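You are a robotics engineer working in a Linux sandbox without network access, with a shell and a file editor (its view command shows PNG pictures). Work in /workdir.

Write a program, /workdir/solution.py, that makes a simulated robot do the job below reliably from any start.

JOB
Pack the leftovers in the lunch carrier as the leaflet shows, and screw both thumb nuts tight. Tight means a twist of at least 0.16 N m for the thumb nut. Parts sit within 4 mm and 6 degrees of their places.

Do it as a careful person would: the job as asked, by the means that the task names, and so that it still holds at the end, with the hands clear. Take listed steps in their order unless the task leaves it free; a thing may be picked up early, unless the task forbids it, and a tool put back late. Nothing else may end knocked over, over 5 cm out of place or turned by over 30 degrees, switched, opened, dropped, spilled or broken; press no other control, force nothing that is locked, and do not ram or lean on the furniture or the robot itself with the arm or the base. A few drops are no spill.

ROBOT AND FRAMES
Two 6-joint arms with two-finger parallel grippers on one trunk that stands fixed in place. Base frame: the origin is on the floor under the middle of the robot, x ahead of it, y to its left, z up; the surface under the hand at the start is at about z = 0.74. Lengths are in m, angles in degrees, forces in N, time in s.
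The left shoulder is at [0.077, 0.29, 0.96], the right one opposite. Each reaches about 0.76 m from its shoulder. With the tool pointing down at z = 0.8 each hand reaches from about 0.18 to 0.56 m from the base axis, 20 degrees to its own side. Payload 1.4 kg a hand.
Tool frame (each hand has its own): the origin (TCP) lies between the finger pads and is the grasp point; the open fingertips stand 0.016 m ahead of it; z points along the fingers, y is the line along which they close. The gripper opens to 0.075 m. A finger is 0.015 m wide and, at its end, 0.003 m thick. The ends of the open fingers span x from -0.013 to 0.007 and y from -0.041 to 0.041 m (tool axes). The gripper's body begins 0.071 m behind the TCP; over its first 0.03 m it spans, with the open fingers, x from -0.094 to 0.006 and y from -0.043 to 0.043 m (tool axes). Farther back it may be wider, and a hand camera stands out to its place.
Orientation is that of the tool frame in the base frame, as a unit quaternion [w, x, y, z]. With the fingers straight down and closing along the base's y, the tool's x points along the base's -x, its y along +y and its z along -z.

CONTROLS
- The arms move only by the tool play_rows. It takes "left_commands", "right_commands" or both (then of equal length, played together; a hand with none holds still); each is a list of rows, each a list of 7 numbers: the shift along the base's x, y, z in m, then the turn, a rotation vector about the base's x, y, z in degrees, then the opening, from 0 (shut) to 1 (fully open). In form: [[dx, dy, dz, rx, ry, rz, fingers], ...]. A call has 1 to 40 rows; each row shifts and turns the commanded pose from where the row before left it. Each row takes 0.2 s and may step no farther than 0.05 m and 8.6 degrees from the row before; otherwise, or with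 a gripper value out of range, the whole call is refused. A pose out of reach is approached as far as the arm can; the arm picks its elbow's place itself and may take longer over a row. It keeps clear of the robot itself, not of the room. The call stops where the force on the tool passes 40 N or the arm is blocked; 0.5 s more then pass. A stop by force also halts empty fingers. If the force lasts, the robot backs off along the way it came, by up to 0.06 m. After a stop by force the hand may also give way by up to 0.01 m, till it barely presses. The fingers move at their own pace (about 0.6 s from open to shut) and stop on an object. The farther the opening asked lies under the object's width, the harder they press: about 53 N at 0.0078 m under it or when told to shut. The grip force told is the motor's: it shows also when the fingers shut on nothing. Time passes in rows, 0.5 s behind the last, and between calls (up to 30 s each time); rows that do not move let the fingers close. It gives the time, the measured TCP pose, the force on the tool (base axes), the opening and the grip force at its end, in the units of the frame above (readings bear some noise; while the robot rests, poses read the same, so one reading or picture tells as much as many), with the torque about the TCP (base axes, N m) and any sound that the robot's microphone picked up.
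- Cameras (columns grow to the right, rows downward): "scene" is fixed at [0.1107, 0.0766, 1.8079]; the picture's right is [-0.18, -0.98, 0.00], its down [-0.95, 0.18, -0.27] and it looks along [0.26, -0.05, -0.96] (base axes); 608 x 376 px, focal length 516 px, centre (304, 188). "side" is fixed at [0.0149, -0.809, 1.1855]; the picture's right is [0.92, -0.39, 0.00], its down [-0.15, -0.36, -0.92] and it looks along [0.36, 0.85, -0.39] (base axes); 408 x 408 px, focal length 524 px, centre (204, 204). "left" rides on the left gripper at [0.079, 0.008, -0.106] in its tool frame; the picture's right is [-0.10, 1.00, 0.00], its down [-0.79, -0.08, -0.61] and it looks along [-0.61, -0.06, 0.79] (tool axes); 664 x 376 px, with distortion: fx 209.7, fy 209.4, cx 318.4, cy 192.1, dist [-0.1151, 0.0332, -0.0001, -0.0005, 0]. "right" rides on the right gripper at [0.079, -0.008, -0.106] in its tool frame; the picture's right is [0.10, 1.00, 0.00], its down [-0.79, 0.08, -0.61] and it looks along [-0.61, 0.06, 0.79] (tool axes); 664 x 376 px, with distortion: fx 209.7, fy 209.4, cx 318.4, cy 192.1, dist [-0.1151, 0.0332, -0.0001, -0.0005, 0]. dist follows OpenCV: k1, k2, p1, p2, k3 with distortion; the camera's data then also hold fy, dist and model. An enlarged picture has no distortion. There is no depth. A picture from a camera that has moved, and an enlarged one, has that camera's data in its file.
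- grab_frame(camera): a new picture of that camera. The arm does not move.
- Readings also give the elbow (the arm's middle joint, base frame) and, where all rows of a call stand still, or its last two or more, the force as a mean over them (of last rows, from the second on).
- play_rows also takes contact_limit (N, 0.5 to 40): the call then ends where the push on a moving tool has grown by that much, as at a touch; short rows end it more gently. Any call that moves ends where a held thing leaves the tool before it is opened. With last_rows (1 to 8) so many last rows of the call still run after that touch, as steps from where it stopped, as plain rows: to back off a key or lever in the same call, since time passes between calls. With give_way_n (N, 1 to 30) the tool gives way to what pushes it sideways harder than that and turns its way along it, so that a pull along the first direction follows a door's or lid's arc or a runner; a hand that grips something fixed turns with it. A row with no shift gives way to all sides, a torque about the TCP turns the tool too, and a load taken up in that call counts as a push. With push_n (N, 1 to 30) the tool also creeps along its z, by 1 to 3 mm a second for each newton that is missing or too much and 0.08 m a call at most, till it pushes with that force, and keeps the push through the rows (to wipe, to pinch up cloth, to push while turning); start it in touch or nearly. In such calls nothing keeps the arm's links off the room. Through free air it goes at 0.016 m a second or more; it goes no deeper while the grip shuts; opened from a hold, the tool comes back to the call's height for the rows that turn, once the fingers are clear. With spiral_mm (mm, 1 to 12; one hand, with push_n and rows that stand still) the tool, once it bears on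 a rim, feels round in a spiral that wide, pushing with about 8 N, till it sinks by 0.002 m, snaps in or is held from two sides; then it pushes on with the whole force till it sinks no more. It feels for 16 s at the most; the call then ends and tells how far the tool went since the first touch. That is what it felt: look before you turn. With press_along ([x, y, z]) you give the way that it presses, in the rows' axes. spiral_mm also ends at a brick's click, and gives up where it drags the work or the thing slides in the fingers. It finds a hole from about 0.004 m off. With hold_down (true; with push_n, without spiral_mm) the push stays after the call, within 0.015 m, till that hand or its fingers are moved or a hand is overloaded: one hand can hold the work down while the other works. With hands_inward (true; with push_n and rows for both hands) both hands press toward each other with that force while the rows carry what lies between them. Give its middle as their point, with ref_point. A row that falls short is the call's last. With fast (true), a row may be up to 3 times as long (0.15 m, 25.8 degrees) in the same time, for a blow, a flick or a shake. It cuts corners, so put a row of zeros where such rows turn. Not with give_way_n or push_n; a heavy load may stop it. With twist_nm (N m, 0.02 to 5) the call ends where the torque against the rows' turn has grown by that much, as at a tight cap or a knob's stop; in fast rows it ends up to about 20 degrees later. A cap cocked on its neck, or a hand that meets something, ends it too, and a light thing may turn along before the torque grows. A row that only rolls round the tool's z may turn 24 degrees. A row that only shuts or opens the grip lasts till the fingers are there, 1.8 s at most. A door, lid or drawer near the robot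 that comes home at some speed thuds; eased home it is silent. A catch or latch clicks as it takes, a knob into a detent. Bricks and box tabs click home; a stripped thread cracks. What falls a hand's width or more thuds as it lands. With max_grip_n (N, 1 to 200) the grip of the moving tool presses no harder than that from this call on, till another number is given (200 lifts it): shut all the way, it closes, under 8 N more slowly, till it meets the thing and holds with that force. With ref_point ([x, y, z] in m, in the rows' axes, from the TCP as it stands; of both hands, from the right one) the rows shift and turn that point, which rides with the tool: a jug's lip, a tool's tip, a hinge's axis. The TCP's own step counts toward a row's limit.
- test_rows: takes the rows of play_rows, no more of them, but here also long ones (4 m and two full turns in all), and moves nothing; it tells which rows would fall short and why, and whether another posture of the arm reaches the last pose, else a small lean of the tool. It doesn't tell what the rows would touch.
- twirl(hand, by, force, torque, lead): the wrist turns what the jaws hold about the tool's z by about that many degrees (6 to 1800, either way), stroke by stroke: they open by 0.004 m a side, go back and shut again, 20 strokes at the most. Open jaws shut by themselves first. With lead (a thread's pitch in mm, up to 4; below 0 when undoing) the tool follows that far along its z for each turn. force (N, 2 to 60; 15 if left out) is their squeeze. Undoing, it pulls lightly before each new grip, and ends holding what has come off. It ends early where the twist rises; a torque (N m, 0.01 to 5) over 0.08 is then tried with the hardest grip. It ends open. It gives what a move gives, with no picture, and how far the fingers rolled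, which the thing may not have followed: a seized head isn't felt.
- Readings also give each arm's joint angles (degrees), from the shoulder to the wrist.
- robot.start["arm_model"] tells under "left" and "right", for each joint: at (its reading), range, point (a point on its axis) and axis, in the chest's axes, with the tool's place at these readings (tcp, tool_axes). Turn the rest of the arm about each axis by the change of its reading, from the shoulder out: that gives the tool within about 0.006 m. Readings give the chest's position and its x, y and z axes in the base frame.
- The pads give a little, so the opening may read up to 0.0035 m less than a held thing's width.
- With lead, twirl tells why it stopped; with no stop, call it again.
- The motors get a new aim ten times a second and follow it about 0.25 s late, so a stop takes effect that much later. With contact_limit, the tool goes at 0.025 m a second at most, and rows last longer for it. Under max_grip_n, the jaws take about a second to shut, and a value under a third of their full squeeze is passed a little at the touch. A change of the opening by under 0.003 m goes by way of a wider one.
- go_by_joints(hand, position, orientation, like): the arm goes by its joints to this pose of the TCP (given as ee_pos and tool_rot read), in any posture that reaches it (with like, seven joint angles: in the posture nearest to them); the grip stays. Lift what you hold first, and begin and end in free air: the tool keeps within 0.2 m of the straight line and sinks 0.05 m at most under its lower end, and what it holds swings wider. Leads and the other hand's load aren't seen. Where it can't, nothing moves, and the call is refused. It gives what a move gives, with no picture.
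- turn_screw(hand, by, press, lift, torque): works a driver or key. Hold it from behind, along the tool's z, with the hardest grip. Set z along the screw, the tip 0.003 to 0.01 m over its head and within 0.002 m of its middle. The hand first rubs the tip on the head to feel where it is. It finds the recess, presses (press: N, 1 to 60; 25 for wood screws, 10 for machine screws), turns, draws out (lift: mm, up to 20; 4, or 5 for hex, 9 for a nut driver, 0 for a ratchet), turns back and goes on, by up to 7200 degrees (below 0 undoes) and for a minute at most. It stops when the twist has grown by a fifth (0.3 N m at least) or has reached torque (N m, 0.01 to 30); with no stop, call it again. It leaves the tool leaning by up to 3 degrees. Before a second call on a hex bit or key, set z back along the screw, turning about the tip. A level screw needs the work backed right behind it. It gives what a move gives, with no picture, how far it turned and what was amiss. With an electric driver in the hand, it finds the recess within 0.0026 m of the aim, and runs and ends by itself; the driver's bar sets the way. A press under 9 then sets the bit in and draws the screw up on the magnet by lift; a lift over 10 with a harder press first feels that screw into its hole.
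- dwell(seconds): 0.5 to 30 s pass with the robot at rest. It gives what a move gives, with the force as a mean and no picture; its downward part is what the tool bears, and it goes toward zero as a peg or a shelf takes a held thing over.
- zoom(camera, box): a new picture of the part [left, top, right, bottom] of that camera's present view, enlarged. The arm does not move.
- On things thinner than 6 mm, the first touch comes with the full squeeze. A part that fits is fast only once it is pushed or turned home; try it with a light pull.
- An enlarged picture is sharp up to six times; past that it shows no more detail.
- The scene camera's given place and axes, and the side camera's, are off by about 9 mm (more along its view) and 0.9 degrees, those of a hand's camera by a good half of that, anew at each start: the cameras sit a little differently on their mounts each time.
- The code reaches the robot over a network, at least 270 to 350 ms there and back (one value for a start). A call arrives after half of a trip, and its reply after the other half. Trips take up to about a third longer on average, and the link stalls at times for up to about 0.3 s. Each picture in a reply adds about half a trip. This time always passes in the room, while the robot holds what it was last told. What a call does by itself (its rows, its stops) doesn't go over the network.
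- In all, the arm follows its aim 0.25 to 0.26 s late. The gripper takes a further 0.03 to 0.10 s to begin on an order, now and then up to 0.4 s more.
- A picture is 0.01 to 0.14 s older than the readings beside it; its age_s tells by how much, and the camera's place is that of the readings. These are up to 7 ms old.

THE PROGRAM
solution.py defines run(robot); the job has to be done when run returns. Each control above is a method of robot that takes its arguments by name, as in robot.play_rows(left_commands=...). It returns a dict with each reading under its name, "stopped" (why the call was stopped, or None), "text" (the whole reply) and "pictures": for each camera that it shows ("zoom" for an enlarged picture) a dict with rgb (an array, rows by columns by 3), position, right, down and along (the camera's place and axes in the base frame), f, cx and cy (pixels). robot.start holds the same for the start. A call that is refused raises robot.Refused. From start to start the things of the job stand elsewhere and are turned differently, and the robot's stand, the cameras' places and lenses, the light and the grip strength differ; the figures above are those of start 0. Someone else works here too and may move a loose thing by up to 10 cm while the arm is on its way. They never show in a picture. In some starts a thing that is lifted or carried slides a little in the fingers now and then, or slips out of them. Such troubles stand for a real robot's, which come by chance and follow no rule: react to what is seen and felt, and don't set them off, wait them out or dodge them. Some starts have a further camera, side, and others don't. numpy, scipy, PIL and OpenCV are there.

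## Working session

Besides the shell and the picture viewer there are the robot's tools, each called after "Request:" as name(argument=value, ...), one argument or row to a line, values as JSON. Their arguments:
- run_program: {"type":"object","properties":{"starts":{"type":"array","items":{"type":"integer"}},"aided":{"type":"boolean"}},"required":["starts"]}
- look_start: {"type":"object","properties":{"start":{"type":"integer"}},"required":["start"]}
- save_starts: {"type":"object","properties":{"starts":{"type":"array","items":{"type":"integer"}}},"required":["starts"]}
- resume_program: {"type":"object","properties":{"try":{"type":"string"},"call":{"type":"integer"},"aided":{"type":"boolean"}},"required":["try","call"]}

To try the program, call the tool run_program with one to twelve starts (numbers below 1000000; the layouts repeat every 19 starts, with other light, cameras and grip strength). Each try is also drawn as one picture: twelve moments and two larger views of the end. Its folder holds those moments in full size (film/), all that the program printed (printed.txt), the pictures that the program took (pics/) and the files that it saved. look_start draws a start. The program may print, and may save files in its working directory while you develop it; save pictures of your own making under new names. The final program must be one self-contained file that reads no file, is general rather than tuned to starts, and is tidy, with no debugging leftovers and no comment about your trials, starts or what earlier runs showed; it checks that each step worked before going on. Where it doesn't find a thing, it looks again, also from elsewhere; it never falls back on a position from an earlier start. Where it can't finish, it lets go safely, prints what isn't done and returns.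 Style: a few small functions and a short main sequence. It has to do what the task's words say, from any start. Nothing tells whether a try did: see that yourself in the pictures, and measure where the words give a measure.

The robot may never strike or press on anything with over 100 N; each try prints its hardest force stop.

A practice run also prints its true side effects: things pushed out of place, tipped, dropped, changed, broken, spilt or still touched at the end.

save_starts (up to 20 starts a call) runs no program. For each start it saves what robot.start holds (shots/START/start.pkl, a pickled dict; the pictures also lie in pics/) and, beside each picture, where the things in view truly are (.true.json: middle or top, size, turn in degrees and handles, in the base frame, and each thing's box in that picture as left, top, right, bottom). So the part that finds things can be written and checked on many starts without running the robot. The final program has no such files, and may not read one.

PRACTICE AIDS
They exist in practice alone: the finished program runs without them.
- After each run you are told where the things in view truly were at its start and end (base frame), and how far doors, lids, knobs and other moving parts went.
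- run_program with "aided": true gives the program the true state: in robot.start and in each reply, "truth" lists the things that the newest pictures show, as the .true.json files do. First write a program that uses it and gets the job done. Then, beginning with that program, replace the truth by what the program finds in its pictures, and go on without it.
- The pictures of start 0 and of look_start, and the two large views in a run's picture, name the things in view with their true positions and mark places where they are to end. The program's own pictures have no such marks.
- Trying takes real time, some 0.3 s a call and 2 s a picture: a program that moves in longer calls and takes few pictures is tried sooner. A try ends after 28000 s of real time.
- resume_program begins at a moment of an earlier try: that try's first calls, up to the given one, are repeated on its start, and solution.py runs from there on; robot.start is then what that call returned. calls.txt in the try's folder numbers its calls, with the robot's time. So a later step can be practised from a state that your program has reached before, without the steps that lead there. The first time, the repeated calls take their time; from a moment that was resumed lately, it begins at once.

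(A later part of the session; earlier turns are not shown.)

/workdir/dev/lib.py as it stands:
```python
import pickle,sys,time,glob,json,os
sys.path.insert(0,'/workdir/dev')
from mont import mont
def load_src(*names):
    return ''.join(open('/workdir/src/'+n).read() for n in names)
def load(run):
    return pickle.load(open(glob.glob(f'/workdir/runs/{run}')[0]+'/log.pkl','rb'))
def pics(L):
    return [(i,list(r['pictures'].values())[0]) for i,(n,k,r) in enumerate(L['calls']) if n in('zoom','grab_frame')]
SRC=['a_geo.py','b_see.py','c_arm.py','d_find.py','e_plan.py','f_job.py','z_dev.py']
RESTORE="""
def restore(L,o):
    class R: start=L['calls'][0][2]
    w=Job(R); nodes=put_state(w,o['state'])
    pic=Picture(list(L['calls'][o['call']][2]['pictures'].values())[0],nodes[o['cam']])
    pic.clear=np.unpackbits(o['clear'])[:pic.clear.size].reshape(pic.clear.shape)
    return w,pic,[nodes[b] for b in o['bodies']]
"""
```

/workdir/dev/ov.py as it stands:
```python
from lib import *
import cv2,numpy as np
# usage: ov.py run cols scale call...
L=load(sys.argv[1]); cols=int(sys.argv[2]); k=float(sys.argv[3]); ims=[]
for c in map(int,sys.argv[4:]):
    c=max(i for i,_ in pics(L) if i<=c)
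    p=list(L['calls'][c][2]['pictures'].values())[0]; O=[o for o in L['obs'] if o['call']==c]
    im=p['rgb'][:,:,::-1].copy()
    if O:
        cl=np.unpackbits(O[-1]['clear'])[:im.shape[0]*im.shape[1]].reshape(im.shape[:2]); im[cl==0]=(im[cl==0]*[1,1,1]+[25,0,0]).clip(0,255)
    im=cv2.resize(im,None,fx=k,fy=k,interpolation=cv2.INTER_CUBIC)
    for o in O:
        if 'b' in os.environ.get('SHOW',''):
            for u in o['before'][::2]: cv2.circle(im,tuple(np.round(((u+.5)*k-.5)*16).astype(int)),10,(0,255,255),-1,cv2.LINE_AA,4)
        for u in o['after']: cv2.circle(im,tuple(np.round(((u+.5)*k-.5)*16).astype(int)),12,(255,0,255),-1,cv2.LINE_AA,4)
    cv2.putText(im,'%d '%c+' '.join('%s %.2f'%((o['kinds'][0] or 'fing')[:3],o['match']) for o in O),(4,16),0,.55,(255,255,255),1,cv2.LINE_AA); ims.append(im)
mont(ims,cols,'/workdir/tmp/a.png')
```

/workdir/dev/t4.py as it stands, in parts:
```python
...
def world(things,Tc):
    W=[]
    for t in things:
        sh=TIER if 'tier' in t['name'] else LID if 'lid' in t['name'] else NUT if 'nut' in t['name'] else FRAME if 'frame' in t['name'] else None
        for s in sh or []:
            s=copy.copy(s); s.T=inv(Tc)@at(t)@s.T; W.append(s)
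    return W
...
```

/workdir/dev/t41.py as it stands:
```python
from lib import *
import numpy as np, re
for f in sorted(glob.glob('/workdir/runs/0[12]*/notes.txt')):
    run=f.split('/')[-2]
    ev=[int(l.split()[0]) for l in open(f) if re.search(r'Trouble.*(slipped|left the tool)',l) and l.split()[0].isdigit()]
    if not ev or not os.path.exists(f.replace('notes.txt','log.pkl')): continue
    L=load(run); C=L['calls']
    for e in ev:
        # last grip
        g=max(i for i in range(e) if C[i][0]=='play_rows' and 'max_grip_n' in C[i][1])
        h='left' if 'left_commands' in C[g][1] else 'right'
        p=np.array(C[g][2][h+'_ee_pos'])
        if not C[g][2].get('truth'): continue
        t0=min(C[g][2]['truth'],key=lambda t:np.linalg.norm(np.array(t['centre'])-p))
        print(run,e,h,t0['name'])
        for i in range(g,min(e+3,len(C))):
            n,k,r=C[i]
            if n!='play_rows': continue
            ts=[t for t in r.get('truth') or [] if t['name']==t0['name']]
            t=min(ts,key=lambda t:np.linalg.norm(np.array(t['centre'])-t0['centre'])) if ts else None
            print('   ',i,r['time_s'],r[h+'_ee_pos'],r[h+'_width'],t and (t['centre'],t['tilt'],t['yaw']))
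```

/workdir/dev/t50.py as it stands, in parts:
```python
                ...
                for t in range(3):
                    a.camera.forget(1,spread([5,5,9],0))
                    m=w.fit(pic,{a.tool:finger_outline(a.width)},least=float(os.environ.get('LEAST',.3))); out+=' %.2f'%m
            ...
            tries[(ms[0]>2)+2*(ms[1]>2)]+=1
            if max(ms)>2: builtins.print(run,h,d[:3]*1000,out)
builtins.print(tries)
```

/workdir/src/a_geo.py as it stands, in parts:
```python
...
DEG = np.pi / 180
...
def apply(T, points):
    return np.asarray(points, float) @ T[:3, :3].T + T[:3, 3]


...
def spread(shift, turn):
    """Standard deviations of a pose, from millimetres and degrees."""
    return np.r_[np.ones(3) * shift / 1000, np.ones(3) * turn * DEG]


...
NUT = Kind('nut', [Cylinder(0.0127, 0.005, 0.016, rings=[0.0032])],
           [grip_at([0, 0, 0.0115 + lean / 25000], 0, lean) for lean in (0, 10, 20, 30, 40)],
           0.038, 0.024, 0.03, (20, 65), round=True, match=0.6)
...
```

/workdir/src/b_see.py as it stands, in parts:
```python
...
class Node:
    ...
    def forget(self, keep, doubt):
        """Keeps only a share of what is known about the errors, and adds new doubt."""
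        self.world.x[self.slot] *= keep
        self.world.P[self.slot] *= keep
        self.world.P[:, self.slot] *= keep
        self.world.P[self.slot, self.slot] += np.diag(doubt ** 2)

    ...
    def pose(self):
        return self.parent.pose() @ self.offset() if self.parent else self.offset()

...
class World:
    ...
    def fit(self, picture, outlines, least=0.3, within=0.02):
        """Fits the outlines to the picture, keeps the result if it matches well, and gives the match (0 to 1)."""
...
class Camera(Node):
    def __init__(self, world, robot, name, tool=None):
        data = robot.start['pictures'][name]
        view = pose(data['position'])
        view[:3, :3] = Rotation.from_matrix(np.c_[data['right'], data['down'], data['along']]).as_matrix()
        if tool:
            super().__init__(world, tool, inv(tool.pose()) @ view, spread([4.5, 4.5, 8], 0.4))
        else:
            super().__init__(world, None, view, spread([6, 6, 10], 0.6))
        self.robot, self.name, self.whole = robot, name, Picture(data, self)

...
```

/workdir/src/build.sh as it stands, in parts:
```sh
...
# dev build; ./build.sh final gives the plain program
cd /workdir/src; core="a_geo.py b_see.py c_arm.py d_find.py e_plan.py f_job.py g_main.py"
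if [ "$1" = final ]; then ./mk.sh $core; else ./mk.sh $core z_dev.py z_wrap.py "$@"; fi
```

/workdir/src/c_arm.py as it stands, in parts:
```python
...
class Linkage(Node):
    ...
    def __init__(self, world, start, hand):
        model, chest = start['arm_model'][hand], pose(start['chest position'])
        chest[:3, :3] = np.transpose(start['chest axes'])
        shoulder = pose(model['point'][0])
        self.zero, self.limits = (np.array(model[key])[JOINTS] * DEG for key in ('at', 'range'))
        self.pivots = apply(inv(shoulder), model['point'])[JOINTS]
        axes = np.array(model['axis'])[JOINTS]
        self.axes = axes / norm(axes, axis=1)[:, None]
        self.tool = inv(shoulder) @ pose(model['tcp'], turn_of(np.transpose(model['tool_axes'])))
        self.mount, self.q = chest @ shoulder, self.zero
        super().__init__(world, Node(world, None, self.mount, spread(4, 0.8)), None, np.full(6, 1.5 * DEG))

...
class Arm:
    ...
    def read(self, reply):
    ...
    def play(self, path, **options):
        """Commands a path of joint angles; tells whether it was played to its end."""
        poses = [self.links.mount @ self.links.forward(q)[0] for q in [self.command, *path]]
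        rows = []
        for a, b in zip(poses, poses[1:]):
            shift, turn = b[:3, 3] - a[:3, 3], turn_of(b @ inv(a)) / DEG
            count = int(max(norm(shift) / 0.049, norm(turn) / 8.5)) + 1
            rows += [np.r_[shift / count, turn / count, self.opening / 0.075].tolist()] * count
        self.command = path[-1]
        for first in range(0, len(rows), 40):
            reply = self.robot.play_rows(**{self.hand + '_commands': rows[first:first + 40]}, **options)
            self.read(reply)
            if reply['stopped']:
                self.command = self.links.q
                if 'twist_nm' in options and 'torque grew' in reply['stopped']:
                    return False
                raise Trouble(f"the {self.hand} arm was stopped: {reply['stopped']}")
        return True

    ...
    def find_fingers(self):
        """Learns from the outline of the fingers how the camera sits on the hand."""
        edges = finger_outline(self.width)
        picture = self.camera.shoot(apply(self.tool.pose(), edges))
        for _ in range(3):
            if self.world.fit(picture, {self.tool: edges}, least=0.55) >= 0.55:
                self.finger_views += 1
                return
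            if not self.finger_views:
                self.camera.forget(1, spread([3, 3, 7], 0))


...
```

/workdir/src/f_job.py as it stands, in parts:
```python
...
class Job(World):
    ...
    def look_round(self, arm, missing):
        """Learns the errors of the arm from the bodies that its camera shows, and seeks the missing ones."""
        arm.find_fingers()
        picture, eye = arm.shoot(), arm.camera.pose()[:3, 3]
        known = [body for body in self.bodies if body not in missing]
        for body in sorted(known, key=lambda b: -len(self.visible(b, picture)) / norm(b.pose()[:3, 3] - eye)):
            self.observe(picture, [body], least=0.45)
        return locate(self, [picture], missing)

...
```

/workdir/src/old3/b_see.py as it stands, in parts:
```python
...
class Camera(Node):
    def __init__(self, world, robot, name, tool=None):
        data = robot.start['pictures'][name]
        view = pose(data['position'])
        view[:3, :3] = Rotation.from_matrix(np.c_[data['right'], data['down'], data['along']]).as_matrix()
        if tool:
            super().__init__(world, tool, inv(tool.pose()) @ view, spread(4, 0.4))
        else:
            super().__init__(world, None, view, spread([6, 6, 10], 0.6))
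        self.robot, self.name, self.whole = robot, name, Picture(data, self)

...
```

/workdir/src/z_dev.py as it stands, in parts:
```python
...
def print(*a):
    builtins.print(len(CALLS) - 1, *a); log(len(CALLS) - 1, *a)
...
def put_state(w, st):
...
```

```bash
cd /workdir/dev; sed -i 's|            if max(ms)>2: builtins.print(run,h,d\[:3\]\*1000,out)|            if max(ms)>2:\n                builtins.print(run,h,d[:3]*1000,d[3:]/DEG*10,out); im=cv2.resize(pic.rgb[:,:,::-1],None,fx=1,fy=1)\n                for u in w.linearise(pic,{a.tool:finger_outline(a.width)})[0]: cv2.circle(im,tuple(np.round(u*16).astype(int)),14,(255,0,255),-1,cv2.LINE_AA,4)\n                IM.append(im); mont(IM,2,"/workdir/tmp/a.png")|; s|^rng=|IM=[]; rng=|' t50.py; python t50.py 028_start89 028_start88 028_start87 025_start57 025_start67 023_start28 025_start68
```

```text
025_start57 1 [ -2.  -4. -38.] [ 1. -7. -7.]  0.28 0.24 0.24[ 4.  4. 38.] 0.31 0.70 0.74[ 0. -1.  1.]
023_start28 1 [-3.  1.  1.] [  8.  -2. -21.]  0.58 0.59 0.60[ 1.  2. -5.] 0.47 0.49 0.52[ 0. -2.  1.]
025_start68 0 [-6.  8. -1.] [  6.  -9. -14.]  0.58 0.60 0.60[ 0. -1.  2.] 0.63 0.63 0.63[ 0. -1.  2.]
025_start68 1 [ -2.  -2. -33.] [-6. -1. 11.]  0.27 0.13 0.14[ 2.  1. 32.] 0.17 0.52 0.52[-8. -6. 29.]
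[80, 2, 0, 2]
```

View /workdir/tmp/a.png

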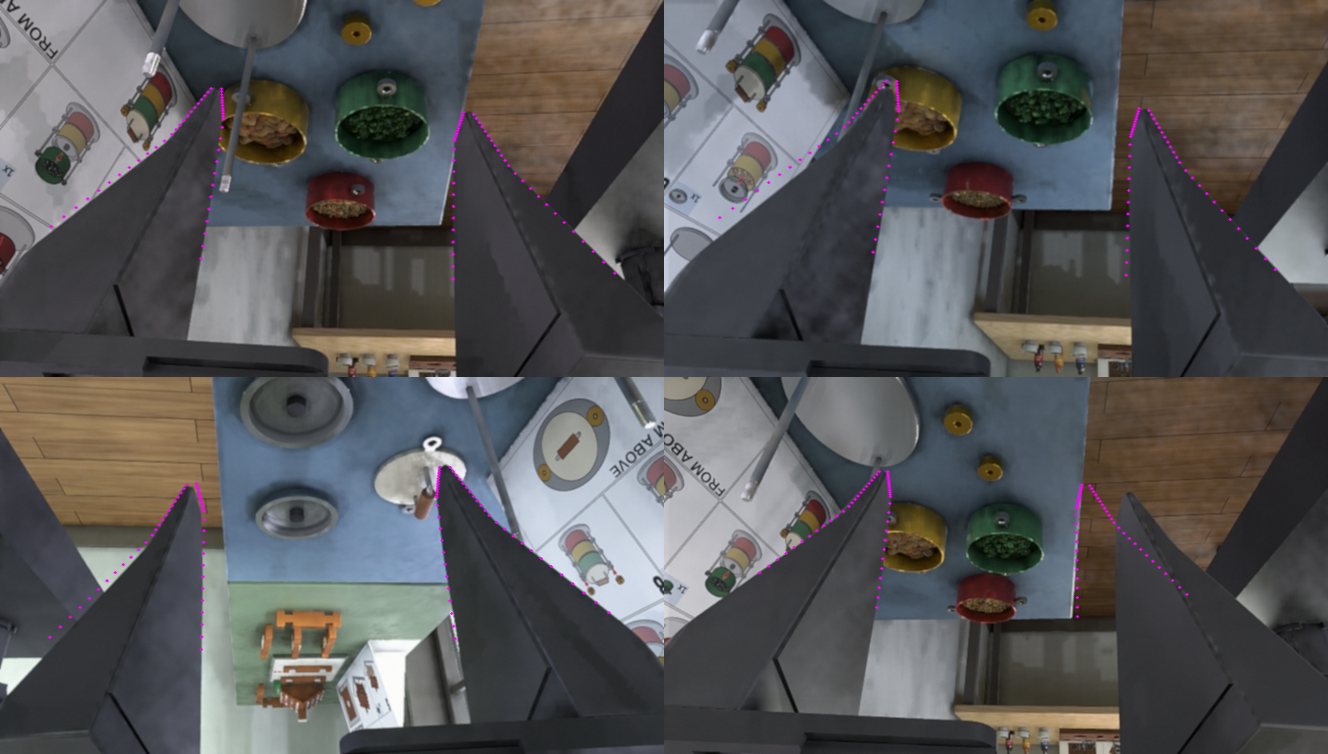

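```bash
cd /workdir/src; python - <<'E'
def sub(f,a,b):
    s=open(f).read(); assert s.count(a)==1,(f,a,s.count(a)); open(f,'w').write(s.replace(a,b))
sub('b_see.py',"inv(tool.pose()) @ view, spread([4.5, 4.5, 8], 0.4))","inv(tool.pose()) @ view, spread(4, 0.4))")
sub('c_arm.py','''            if self.world.fit(picture, {self.tool: edges}, least=0.55) >= 0.55:
                self.finger_views += 1
                return
            if not self.finger_views:
                self.camera.forget(1, spread([3, 3, 7], 0))
''','''            self.camera.forget(1, spread([5, 5, 9], [0.1, 0.1, 0.6]))
            match = self.world.fit(picture, {self.tool: edges})
        self.finger_views += match > 0.6
''')
sub('f_job.py','''        arm.find_fingers()
''','''        if arm.finger_views < 2:
            arm.find_fingers()
''')
E
cd ../dev; sed -i 's|spread(\[5,5,9\],0)|spread([5,5,9],[.1,.1,.6])|' t50.py;  python t50.py 028_start89 028_start88 028_start87 025_start57 025_start67 023_start28 025_start68 028_start92 028_start80 024_start43 023_start36 023_start34
```

```text
028_start80 1 [ 3. 11. 24.] [1. 6. 6.]  0.22 0.30 0.23[ -5. -11. -24.] 0.28 0.39 0.76[ 0.  0. -0.]
[143, 1, 0, 0]
```

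```bash
cd /workdir/dev; cat > t51.py <<'E'
from lib import *
exec(load_src(*SRC)); exec(RESTORE)
np.set_printoptions(precision=1,suppress=True,linewidth=220)
Z=[];S=[];B=[]
for run in sys.argv[1:]:
    L=load(run); C=L['calls']
    class R: start=C[0][2]
    w=Job(R); s=run; x=L['obs'][-1]['x']; first=min(k for k in L['points'] if k>0)
    for a in w.arms:
        F=[o for o in L['obs'] if o['cam']==a.hand+'.cam' and o['call']<=first and o['kinds'][0]]
        c0=F[0]['call']; F0=[o for o in F if o['call']==c0]
        s+=' | '+' '.join('%s%d'%(o['kinds'][0][0],100*o['match']) for o in F0[:4]); Z.append(x[a.links.slot]/DEG); B.append(x[a.links.parent.slot]/spread(1,1))
        s+=' z%.1f'%np.abs(Z[-1]).max()
    S.append(x[w.scene.slot]/spread(1,1)); builtins.print(s,S[-1][:3])
for A in (Z,B,S): builtins.print(np.std(A,0),np.abs(A).max(0))
E
python t51.py $(cd ../runs; ls -d 023* 024* 025* 028*)
```

```text
023_start12 | f66 g72 y80 r73 z4.0 | c53 f56 l88 l78 z5.5 [ 8.7 -3.5 14.7]
023_start20 | g73 r71 y73 f69 z2.3 | c62 f68 l88 l76 z1.2 [-3.6 -9.6  4.7]
023_start22 | g73 y74 r70 f72 z1.1 | f64 l86 l70 c60 z1.6 [-0.8 -0.6  2.1]
023_start27 | g69 y76 f69 r65 z2.8 | c65 f69 l75 l83 z2.0 [ 2.4 -4.9 -9.4]
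023_start28 | g70 y73 r68 f74 z3.6 | c56 l75 l84 f68 z0.7 [  0.4 -11.5  -0.9]
023_start29 | f70 y80 r74 g68 z3.6 | c60 f64 l74 l83 z1.9 [-2.9 -5.2 -9.5]
023_start30 | g75 y71 r68 c53 z1.5 | c62 l89 l77 f75 z1.5 [ -5.6  -1.3 -13.2]
023_start34 | g74 r74 f74 y74 z1.2 | c56 f70 l87 l73 z2.3 [-3.6  4.3 -9. ]
023_start36 | g75 y82 r69 f74 z1.5 | c59 f66 l74 g66 z1.9 [-12.6  -0.1   4.9]
023_start7 | g75 r70 y79 f79 z5.9 | f69 c59 l86 l90 z2.1 [-3.7  0.4 -0.1]
024_start38 | g68 r64 f68 y71 z2.1 | c63 f64 l74 l89 z4.1 [-2.5 -0.8  4. ]
024_start39 | g66 r64 y64 f58 z2.6 | c63 f65 l72 l62 z1.1 [-0.7  2.8 13. ]
024_start40 | g73 y72 r72 f74 z3.7 | f63 c59 l76 l89 z2.0 [ 9.  -6.2  2.2]
024_start42 | g75 r73 f73 y79 z1.6 | c61 f65 l89 l77 z3.0 [-2.3 -3.4 -7.6]
024_start43 | g74 f70 y79 c64 z2.2 | c65 f70 l90 l78 z1.4 [ 2.   5.1 -2.3]
024_start44 | g73 y69 f71 c57 z1.9 | c63 l83 l83 g74 z3.4 [ 4.8 -1.6 -2.4]
024_start45 | g66 r63 y66 f60 z5.5 | c62 f63 l79 l90 z2.0 [-4.9 -3.7  7.1]
024_start50 | f66 g64 y75 r70 z3.8 | c57 f58 l86 l74 z5.2 [ 0.1  1.3 -5. ]
024_start51 | g76 f75 y79 r73 z2.5 | c63 f72 l80 l89 z4.6 [ 0.2  2.7 -4.4]
024_start52 | g77 r72 f74 y73 z1.5 | c65 f68 l88 l79 z2.0 [-2.3 -6.6 -5.1]
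024_start54 | g80 f73 y77 r80 z1.8 | c66 f65 l66 g70 z1.8 [ 0.5 -1.   4.4]
024_start56 | g75 f65 r72 y79 z4.3 | c60 f68 l76 l88 z4.2 [  2.2   5.  -10.4]
025_start39 | g63 r64 y66 f58 z2.5 | c62 f66 l80 l71 z1.1 [ 2.6  2.3 10.8]
025_start44 | g71 y71 f70 c52 z2.1 | c63 l84 l83 g74 z3.3 [ 5.3  1.7 -3. ]
025_start45 | g68 r62 y61 f57 z5.5 | c60 f64 l90 l79 z2.1 [-3.  -5.3  7.3]
025_start50 | f67 g63 y75 r71 z3.8 | c52 f56 l86 l74 z4.8 [-2.4 -3.  -4.7]
025_start57 | g74 r69 f74 y79 z1.7 | c59 f67 l69 l87 z4.4 [-8.1 -6.2 -5.2]
025_start60 | g75 y75 f70 r69 z1.1 | f70 c61 l89 l77 z1.8 [  0.    3.6 -12. ]
025_start65 | g70 f67 y75 r70 z3.0 | c59 f65 l64 l84 z2.2 [ 1.5  2.1 17. ]
025_start66 | g72 y71 r69 c52 z3.5 | c57 l71 l87 g70 z0.7 [-7.5 -8.4 -2. ]
025_start67 | y75 f71 r71 g75 z3.8 | c64 f68 l87 l80 z1.7 [0.2 0.7 1.2]
025_start68 | g75 y73 r67 f62 z1.5 | c60 l87 l74 g69 z1.8 [-0.9  2.1 -6.3]
025_start72 | g75 r72 y77 f74 z1.1 | c57 f68 l87 l67 z2.3 [  0.9  -3.5 -11.6]
025_start74 | g77 r69 y71 c48 z1.6 | c61 l74 f72 g70 z1.9 [ 5.1  0.2 10.3]
028_start76 | g80 r76 y81 f78 z1.9 | c63 f73 l76 l87 z4.1 [ 3.6  6.1 -6.4]
028_start78 | g76 y75 r75 f78 z3.9 | f67 l79 l89 c65 z2.2 [-1.8 -4.2  5. ]
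028_start79 | g77 y77 r73 f72 z1.5 | f67 l67 l84 c53 z1.8 [ 2.   2.  16.7]
028_start80 | g81 r72 f70 y79 z1.8 | c55 f68 l87 l74 z2.9 [ 0.6 -1.6 -8.3]
028_start81 | g77 f71 y80 c64 z1.9 | c64 f69 l90 l76 z1.3 [4.5 0.6 0.6]
028_start85 | g69 y64 r62 c30 z3.4 | c54 l68 l85 g68 z0.7 [-2.1 -1.7 -8.6]
028_start87 | g77 y75 r73 c57 z1.5 | c61 l81 l71 g71 z1.9 [-3.9 -0.6  2.1]
028_start88 | g70 f73 y80 r72 z3.8 | f62 c53 l88 l74 z5.2 [ 1.2 -5.5  8.1]
028_start89 | g75 y73 f70 r68 z2.6 | c64 f74 l77 l87 z4.2 [2.8 2.2 1.9]
028_start90 | g76 r68 f74 y77 z1.7 | c63 f68 l85 l74 z2.0 [5.1 1.1 1.1]
028_start92 | g65 f67 y72 c56 z1.6 | c64 f65 l68 g69 z2.0 [0.1 3.2 2. ]
028_start94 | g70 y74 r72 f51 z4.4 | c66 f72 l89 l79 z4.0 [-6.5 -9.4 20.5]
[0.5 0.4 0.5 2.2 1.1 1.9] [1.3 2.5 1.8 5.5 3.8 5.9]
[5.  3.1 1.7 0.3 0.3 0.1] [13.1  9.8  6.8  0.9  1.4  0.4]
[4.2 4.2 8.3 0.4 0.4 0.5] [12.6 11.5 20.5  0.9  0.9  1.3]
```

```bash
cd /workdir/src; python - <<'E'
def sub(f,a,b):
    s=open(f).read(); assert s.count(a)==1,(f,a,s.count(a)); open(f,'w').write(s.replace(a,b))
sub('c_arm.py',"None, np.full(6, 1.5 * DEG))","None, np.repeat([1.3, 2.3], 3) * DEG)")
E
cd ../dev; sed -i "s|runs/0\[12\]\*/notes|runs/'+sys.argv[1]+'*/notes|" t41.py; python t41.py 028 | grep -v "^028_start90" | head -40; grep -h "not where it was" ../runs/02[3458]*/notes.txt | cut -d' ' -f3- | sort | uniq -c
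```

```text
028_start85 469 left thumb nut
    466 1487.1 [0.4872, 0.064, 0.9083] 0.023 ([0.482, 0.062, 0.896], 0, 160.0)
    467 1491.1 [0.4652, 0.0685, 0.9062] 0.038 ([0.482, 0.062, 0.896], 0, 159.0)
    469 1496.8 [0.4617, 0.0773, 0.9048] 0.0 ([0.486, 0.062, 0.896], 0, 161.0)
    470 1498.2 [0.4627, 0.0765, 0.9051] 0.0177 ([0.486, 0.062, 0.896], 0, 161.0)
    471 1499.8 [0.4762, 0.0693, 0.9609] 0.0177 ([0.486, 0.062, 0.896], 0, 161.0)
028_start87 40 left carrier frame
    36 133.7 [0.5275, 0.0821, 0.8662] 0.0058 ([0.526, 0.026, 0.821], 0, -89.0)
    37 136.6 [0.528, 0.0824, 0.8931] 0.0058 ([0.525, 0.028, 0.845], 2, -89.0)
    39 139.1 [0.5454, 0.0704, 0.9542] 0.0 ([0.527, 0.037, 0.821], 0, -91.0)
    40 140.1 [0.5456, 0.0706, 0.9531] 0.0 ([0.527, 0.037, 0.821], 0, -91.0)
    41 141.5 [0.5455, 0.0705, 0.9531] 0.0181 ([0.527, 0.037, 0.821], 0, -91.0)
    42 142.8 [0.5462, 0.0706, 0.9844] 0.0181 ([0.527, 0.037, 0.821], 0, -91.0)
028_start87 248 left broccoli tier
    247 714.7 [0.3622, 0.2313, 0.7862] 0.0043 ([0.407, 0.226, 0.762], 0, -91.0)
    248 716.5 [0.3685, 0.2302, 0.8171] 0.0 ([0.404, 0.226, 0.762], 0, -91.0)
    249 718.0 [0.3691, 0.2301, 0.8185] 0.0181 ([0.404, 0.226, 0.762], 0, -91.0)
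    250 720.0 [0.3665, 0.2308, 0.9665] 0.0181 ([0.404, 0.226, 0.762], 0, -91.0)
    351 1074.2 [0.4811, 0.0734, 0.9044] 0.0231 ([0.48, 0.055, 0.9], 0, 67.0)
    352 1077.9 [0.4616, 0.0644, 0.9026] 0.0378 ([0.48, 0.055, 0.9], 0, 67.0)
    353 1081.5 [0.4567, 0.0675, 0.8996] 0.0007 ([0.49, 0.056, 0.9], 0, 157.0)
    354 1083.0 [0.4592, 0.0653, 0.9005] 0.0185 ([0.49, 0.056, 0.9], 0, 157.0)
    355 1084.5 [0.4738, 0.0497, 0.9582] 0.0185 ([0.49, 0.056, 0.9], 0, 158.0)
    371 1132.2 [0.4928, 0.0593, 0.907] 0.0234 ([0.49, 0.056, 0.9], 0, 67.0)
    372 1136.1 [0.4718, 0.0679, 0.9049] 0.0382 ([0.49, 0.056, 0.9], 0, 65.0)
    373 1138.1 [0.4647, 0.0616, 0.9042] 0.0 ([0.494, 0.057, 0.9], 0, 59.0)
    374 1139.6 [0.4674, 0.061, 0.9045] 0.0181 ([0.494, 0.057, 0.9], 0, 59.0)
    375 1141.0 [0.4739, 0.059, 0.9602] 0.0179 ([0.494, 0.057, 0.9], 0, 59.0)
    392 1198.1 [0.4998, 0.0712, 0.9055] 0.0235 ([0.498, 0.057, 0.899], 0, 162.0)
    393 1202.0 [0.4781, 0.0689, 0.8961] 0.0385 ([0.498, 0.057, 0.899], 0, 159.0)
    394 1205.6 [0.4756, 0.0744, 0.8941] 0.0002 ([0.508, 0.058, 0.899], 0, -154.0)
    395 1207.0 [0.4776, 0.0729, 0.8954] 0.018 ([0.508, 0.058, 0.899], 0, -154.0)
    396 1208.7 [0.493, 0.0609, 0.959] 0.018 ([0.508, 0.058, 0.899], 0, -154.0)
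028_start92 165 right broccoli tier
    162 430.8 [0.2977, 0.1424, 0.7903] 0.0044 ([0.346, 0.144, 0.763], 1, -91.0)
    163 432.8 [0.2996, 0.1445, 0.8149] 0.0044 ([0.347, 0.146, 0.786], 1, -91.0)
    165 435.9 [0.306, 0.1501, 0.9941] 0.0001 ([0.286, 0.134, 0.762], 0, -85.0)
    166 437.2 [0.3057, 0.1495, 0.9884] 0.018 ([0.286, 0.134, 0.762], 0, -85.0)
    167 444.9 [0.1522, -0.5305, 0.978] 0.018 ([0.286, 0.134, 0.762], 0, -85.0)
      2 the cover is not where it was
     11 the frame is not where it was
      2 the green tier is not where it was
      5 the lid is not where it was
      6 the nut is not where it was
      1 the red tier is not where it was
      9 the yellow tier is not where it was
```

```bash
cd /workdir/dev; cat > t52.py <<'E'
from lib import *
exec(load_src(*SRC)); exec(RESTORE)
np.set_printoptions(precision=0,suppress=True,linewidth=220)
E=[]
for run in sys.argv[1:]:
    L=load(run); C=L['calls']
    class R: start=C[0][2]
    w=Job(R); out=[]
    for i,(n,k,r) in enumerate(C):
        if 'twist_nm' not in k: continue
        h='left_commands' not in k; a=w.arms[h]
        o=[o for o in L['obs'] if o['call']<i][-1]; put_state(w,o['state']); w.x=o['x'].copy()
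        a.read([c[2] for c in C[:i] if c[0]=='play_rows'][-1]); w.x=o['x'].copy()
        T=a.tool.pose(); nut=min((b for b in w.bodies if b.kind is NUT),key=lambda b:norm((b.pose()-T)[:3,3]))
        e=(apply(T,[-0.001,0,0.009])-apply(nut.pose(),[0,0,0.013]))*1000; E.append(e)
        if norm(e)>6.5: out.append('%d%s'%(i,e))
    builtins.print(run,*out)
E=np.array(E); builtins.print(len(E),E.mean(0),np.percentile(norm(E,axis=1),[50,90,95,99]))
E
python t52.py $(cd ../runs; ls -d 025* 028*)
```

```text
025_start39
025_start44 515[-5.  4. -3.]
025_start45
025_start50
025_start57
025_start60
025_start65
025_start66
025_start67
025_start68
025_start72
025_start74 381[-6.  4. -1.]
028_start76
028_start78 393[6. 3. 0.]
028_start79
028_start80
028_start81
028_start85 440[-5.  7. -2.] 469[-13.   9.  -3.] 507[4. 1. 6.] 509[ 4. -1.  6.] 516[4. 2. 7.] 518[5. 2. 7.] 520[5. 4. 8.] 522[5. 2. 8.] 525[4. 3. 8.] 527[4. 2. 6.] 529[4. 2. 7.] 531[4. 2. 6.]
028_start87
028_start88
028_start89
028_start90 328[-12.   7.  -3.] 333[-11.   8.  -3.] 335[-11.   8.  -3.] 337[-9.  8. -3.] 340[-12.   8.  -1.] 342[-19.  10.  -9.] 344[-14.  12.  -8.] 349[-14.   8.  -1.] 351[-13.   9.  -2.] 353[-15.   9.  -3.] 373[-19.  10.  -0.] 390[-16.  10.   0.] 392[-15.   4.   0.] 394[-18.   9.  -8.] 413[-16.   8.  -1.] 415[-18.   1.  -2.] 418[-24.  10.  -8.]
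028_start92
028_start94
1217 [-0.  0. -0.] [ 1.  3.  4. 15.]
```

```bash
cd /workdir; n() { awk -v A=$2 -v B=$3 '{n=($1=="##"||$1=="!")?$2:$1} n+0>=A && n+0<=B' runs/$1/notes.txt | cut -c1-150; }; n 028_start85 495 560; n 028_start85 430 454; cd dev; python ov.py 028_start85 2 0.9 503 515 524 533
```

```text
## 495 g 0
500 1582s play 1.6  m 81 69 | z 0.892 t 0 xy [ -9 -59] y -123 est 0.8918 t 0.5 w 38.2
505 1596s play 1.2  m 76 68 | z 0.892 t 0 xy [ -9 -59] y -123 est 0.8914 t 0.5 w 38.2
506 1601s at grip   err  -3.5  -3.9  -4.7 r  0.9 -0.4 -0.7 | z 0.892 t 0 xy [ -9 -59] y -123 est 0.8914 t 0.5 w 38.2
507 fwd   0.8  0.9  6.6 hd 7.3 w 24.7 Tz 0.15 | 0.892 148 fr [0.477, 0.004] -99 cov 2 
509 fwd  -0.0  1.4  6.0 hd 6.7 w 24.6 Tz 0.10 | 0.891 60 fr [0.477, 0.004] -99 cov 1 
511 fwd   0.5  1.7  6.2 hd 7.0 w 24.8 Tz 0.14 | 0.891 -29 fr [0.477, 0.004] -99 cov 1 
513 fwd   1.8  1.7  5.2 hd 6.8 w 24.4 Tz 0.11 | 0.891 -118 fr [0.477, 0.004] -99 cov 1 
515 1643s play 0.1  m 81 67 | z 0.891 t 0 xy [ -9 -60] y -117 est 0.8903 t 0.5 w 38.3
516 fwd   2.9  1.8  6.9 hd 6.9 w 24.2 Tz 0.13 | 0.891 156 fr [0.477, 0.004] -99 cov 1 
518 fwd   3.0  1.5  5.5 hd 6.9 w 23.3 Tz 0.16 | 0.890 74 fr [0.477, 0.004] -99 cov 1 
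520 fwd   3.2  1.3  7.6 hd 6.7 w 23.1 Tz 0.14 | 0.890 -15 fr [0.477, 0.003] -99 cov 1 
522 fwd   3.3  1.5  8.1 hd 7.2 w 23.4 Tz 0.24 | 0.890 -104 fr [0.477, 0.003] -99 cov 1 
524 1702s play -0.5 m 82 70 | z 0.890 t 0 xy [ -9 -59] y -104 est 0.8897 t 0.5 w 37.9
525 fwd   2.4  1.4  6.1 hd 7.6 w 22.8 Tz 0.21 | 0.890 166 fr [0.477, 0.003] -99 cov 1 
527 fwd   2.3  1.5  6.0 hd 7.2 w 23.7 Tz 0.32 | 0.889 76 fr [0.477, 0.003] -99 cov 0 
529 fwd   1.9  1.3  6.4 hd 8.2 w 23.4 Tz 0.42 | 0.889 -12 fr [0.478, 0.003] -99 cov 0 
531 fwd  -0.1  2.3  6.1 hd 90.2 w 23.3 Tz -0.02 | 0.889 -21 fr [0.478, 0.003] -99 cov 0 STOP
532 c 0.0 0.08 -2.0  2.3  7.0 hd 88.5 w 23.1 Tz 0.20 | 0.889 -22 fr [0.477, 0.002] -100 cov 0 
533 c 0.0 0.16 -3.2  2.1  6.8 hd 87.8 w 23.1 Tz 0.28 | 0.889 -23 fr [0.477, 0.002] -101 cov 0 
534 c 0.0 0.25 -4.4  1.7  6.7 hd 86.9 w 23.1 Tz 0.37 | 0.889 -24 fr [0.476, 0.001] -101 cov 0 
535 c 0.0 0.34 -5.5  1.5  6.6 hd 86.2 w 23.1 Tz 0.46 | 0.889 -25 fr [0.476, 0.001] -102 cov 0 
536 c 0.0 0.41 -6.5  1.3  6.8 hd 85.5 w 23.1 Tz 0.53 | 0.889 -25 fr [0.475, 0.001] -103 cov 0 
537 c 0.0 0.51 -7.6  1.5  6.5 hd 84.7 w 23.2 Tz 0.63 | 0.889 -26 fr [0.475, 0.001] -104 cov 0 
539 1771s play -0.8 m 76 67 | z 0.889 t 0 xy [-14 -59] y -26 est 0.8894 t 0.5 w 38.0
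540 1771s play -0.8 m 80 67 | z 0.889 t 0 xy [-14 -59] y -26 est 0.8894 t 0.5 w 38.0
## 541 g 1
546 1794s play -1.6 m 78 53 | z 0.888 t 0 xy [14 58] y 145 est 0.8887 t 0.2 w 37.9
549 1801s play -1.6 m 73 53 | z 0.888 t 0 xy [14 58] y 145 est 0.8887 t 0.2 w 37.9
550 1806s at grip   err  -1.3  -1.2   0.2 r  0.1 -0.1  0.0 | z 0.888 t 0 xy [14 58] y 145 est 0.8887 t 0.2 w 37.9
551 fwd  -1.0  1.2 -0.5 hd -12.7 w 23.2 Tz -0.05 | 0.888 145 fr [0.475, 0.001] -104 cov 0 STOP
552 c 0.0 0.08 -0.8  1.6 -0.1 hd -12.8 w 22.9 Tz 0.16 | 0.888 145 fr [0.475, 0.001] -104 cov 0 
553 c 0.0 0.23 -0.8  1.7 -0.2 hd -13.3 w 22.9 Tz 0.31 | 0.888 144 fr [0.475, 0.001] -104 cov 0 
554 c 0.0 0.46 -0.9  1.5 -0.4 hd -13.8 w 22.9 Tz 0.54 | 0.888 144 fr [0.475, 0.001] -104 cov 0 
556 1820s play -1.7 m 67 56 | z 0.888 t 0 xy [14 58] y 144 est 0.8886 t 0.2 w 37.9
557 1820s play -1.8 m 66 57 | z 0.888 t 0 xy [14 58] y 144 est 0.8885 t 0.2 w 37.9
560 Done.
431 fwd  -0.9  0.8 -0.8 hd -92.3 w 23.1 Tz 0.09 | 0.890 65 fr [0.475, 0.0] -91 cov 0 
433 1335s play -1.2 m 74 56 | z 0.890 t 0 xy [ 1 60] y 65 est 0.8890 t 0.2 w 38.4
434 fwd  -1.0  0.1 -0.8 hd -91.7 w 23.1 Tz 0.05 | 0.890 -25 fr [0.475, 0.0] -91 cov 0 
436 fwd  -0.9 -1.3 -0.1 hd -91.9 w 23.3 Tz 0.10 | 0.890 -115 fr [0.475, 0.0] -91 cov 0 
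438 fwd  -0.9  1.4 -0.2 hd -91.7 w 23.2 Tz 0.11 | 0.889 155 fr [0.475, 0.0] -91 cov 0 
440 fwd  -0.7  5.2 -2.0 hd -90.8 w 23.4 Tz 0.09 | 0.889 67 fr [0.476, 0.0] -91 cov 1 
442 1390s play -2.2 m 75 54 | z 0.889 t 0 xy [ 1 60] y 67 est 0.8880 t 0.1 w 38.1
443 fwd  -0.4 -1.7 -0.5 hd -91.6 w 23.5 Tz 0.17 | 0.889 -24 fr [0.476, 0.0] -91 cov 1 
445 fwd   0.3 -2.1 -0.6 hd -91.4 w 23.2 Tz 0.20 | 0.889 -113 fr [0.476, 0.0] -92 cov 2 
447 fwd   1.2  0.4  0.2 hd -67.8 w 23.2 Tz 0.05 | 0.888 -179 fr [0.476, 0.0] -92 cov 2 STOP
448 c 0.0 0.07  1.7  1.5 -0.6 hd -68.4 w 23.0 Tz 0.15 | 0.888 -179 fr [0.476, 0.0] -92 cov 2 
449 c 0.0 0.13  1.6  1.4 -0.3 hd -69.3 w 23.0 Tz 0.21 | 0.888 180 fr [0.476, 0.0] -92 cov 2 
450 c 0.0 0.17  1.9  1.5 -0.3 hd -70.4 w 23.0 Tz 0.25 | 0.888 178 fr [0.476, 0.001] -92 cov 2 
451 c 0.0 0.20  1.9  1.8 -0.2 hd -71.0 w 23.0 Tz 0.28 | 0.888 178 fr [0.476, 0.001] -92 cov 2 
452 c 0.0 0.17  1.7  1.7 -0.2 hd -72.3 w 23.0 Tz 0.25 | 0.888 176 fr [0.476, 0.001] -92 cov 2 
453 c 0.0 0.11  1.7  1.4 -0.4 hd -73.4 w 23.0 Tz 0.19 | 0.888 175 fr [0.476, 0.001] -92 cov 2 
454 c 0.0 0.20  1.9  1.3 -0.2 hd -74.6 w 23.0 Tz 0.28 | 0.888 174 fr [0.476, 0.001] -92 cov 2 
```

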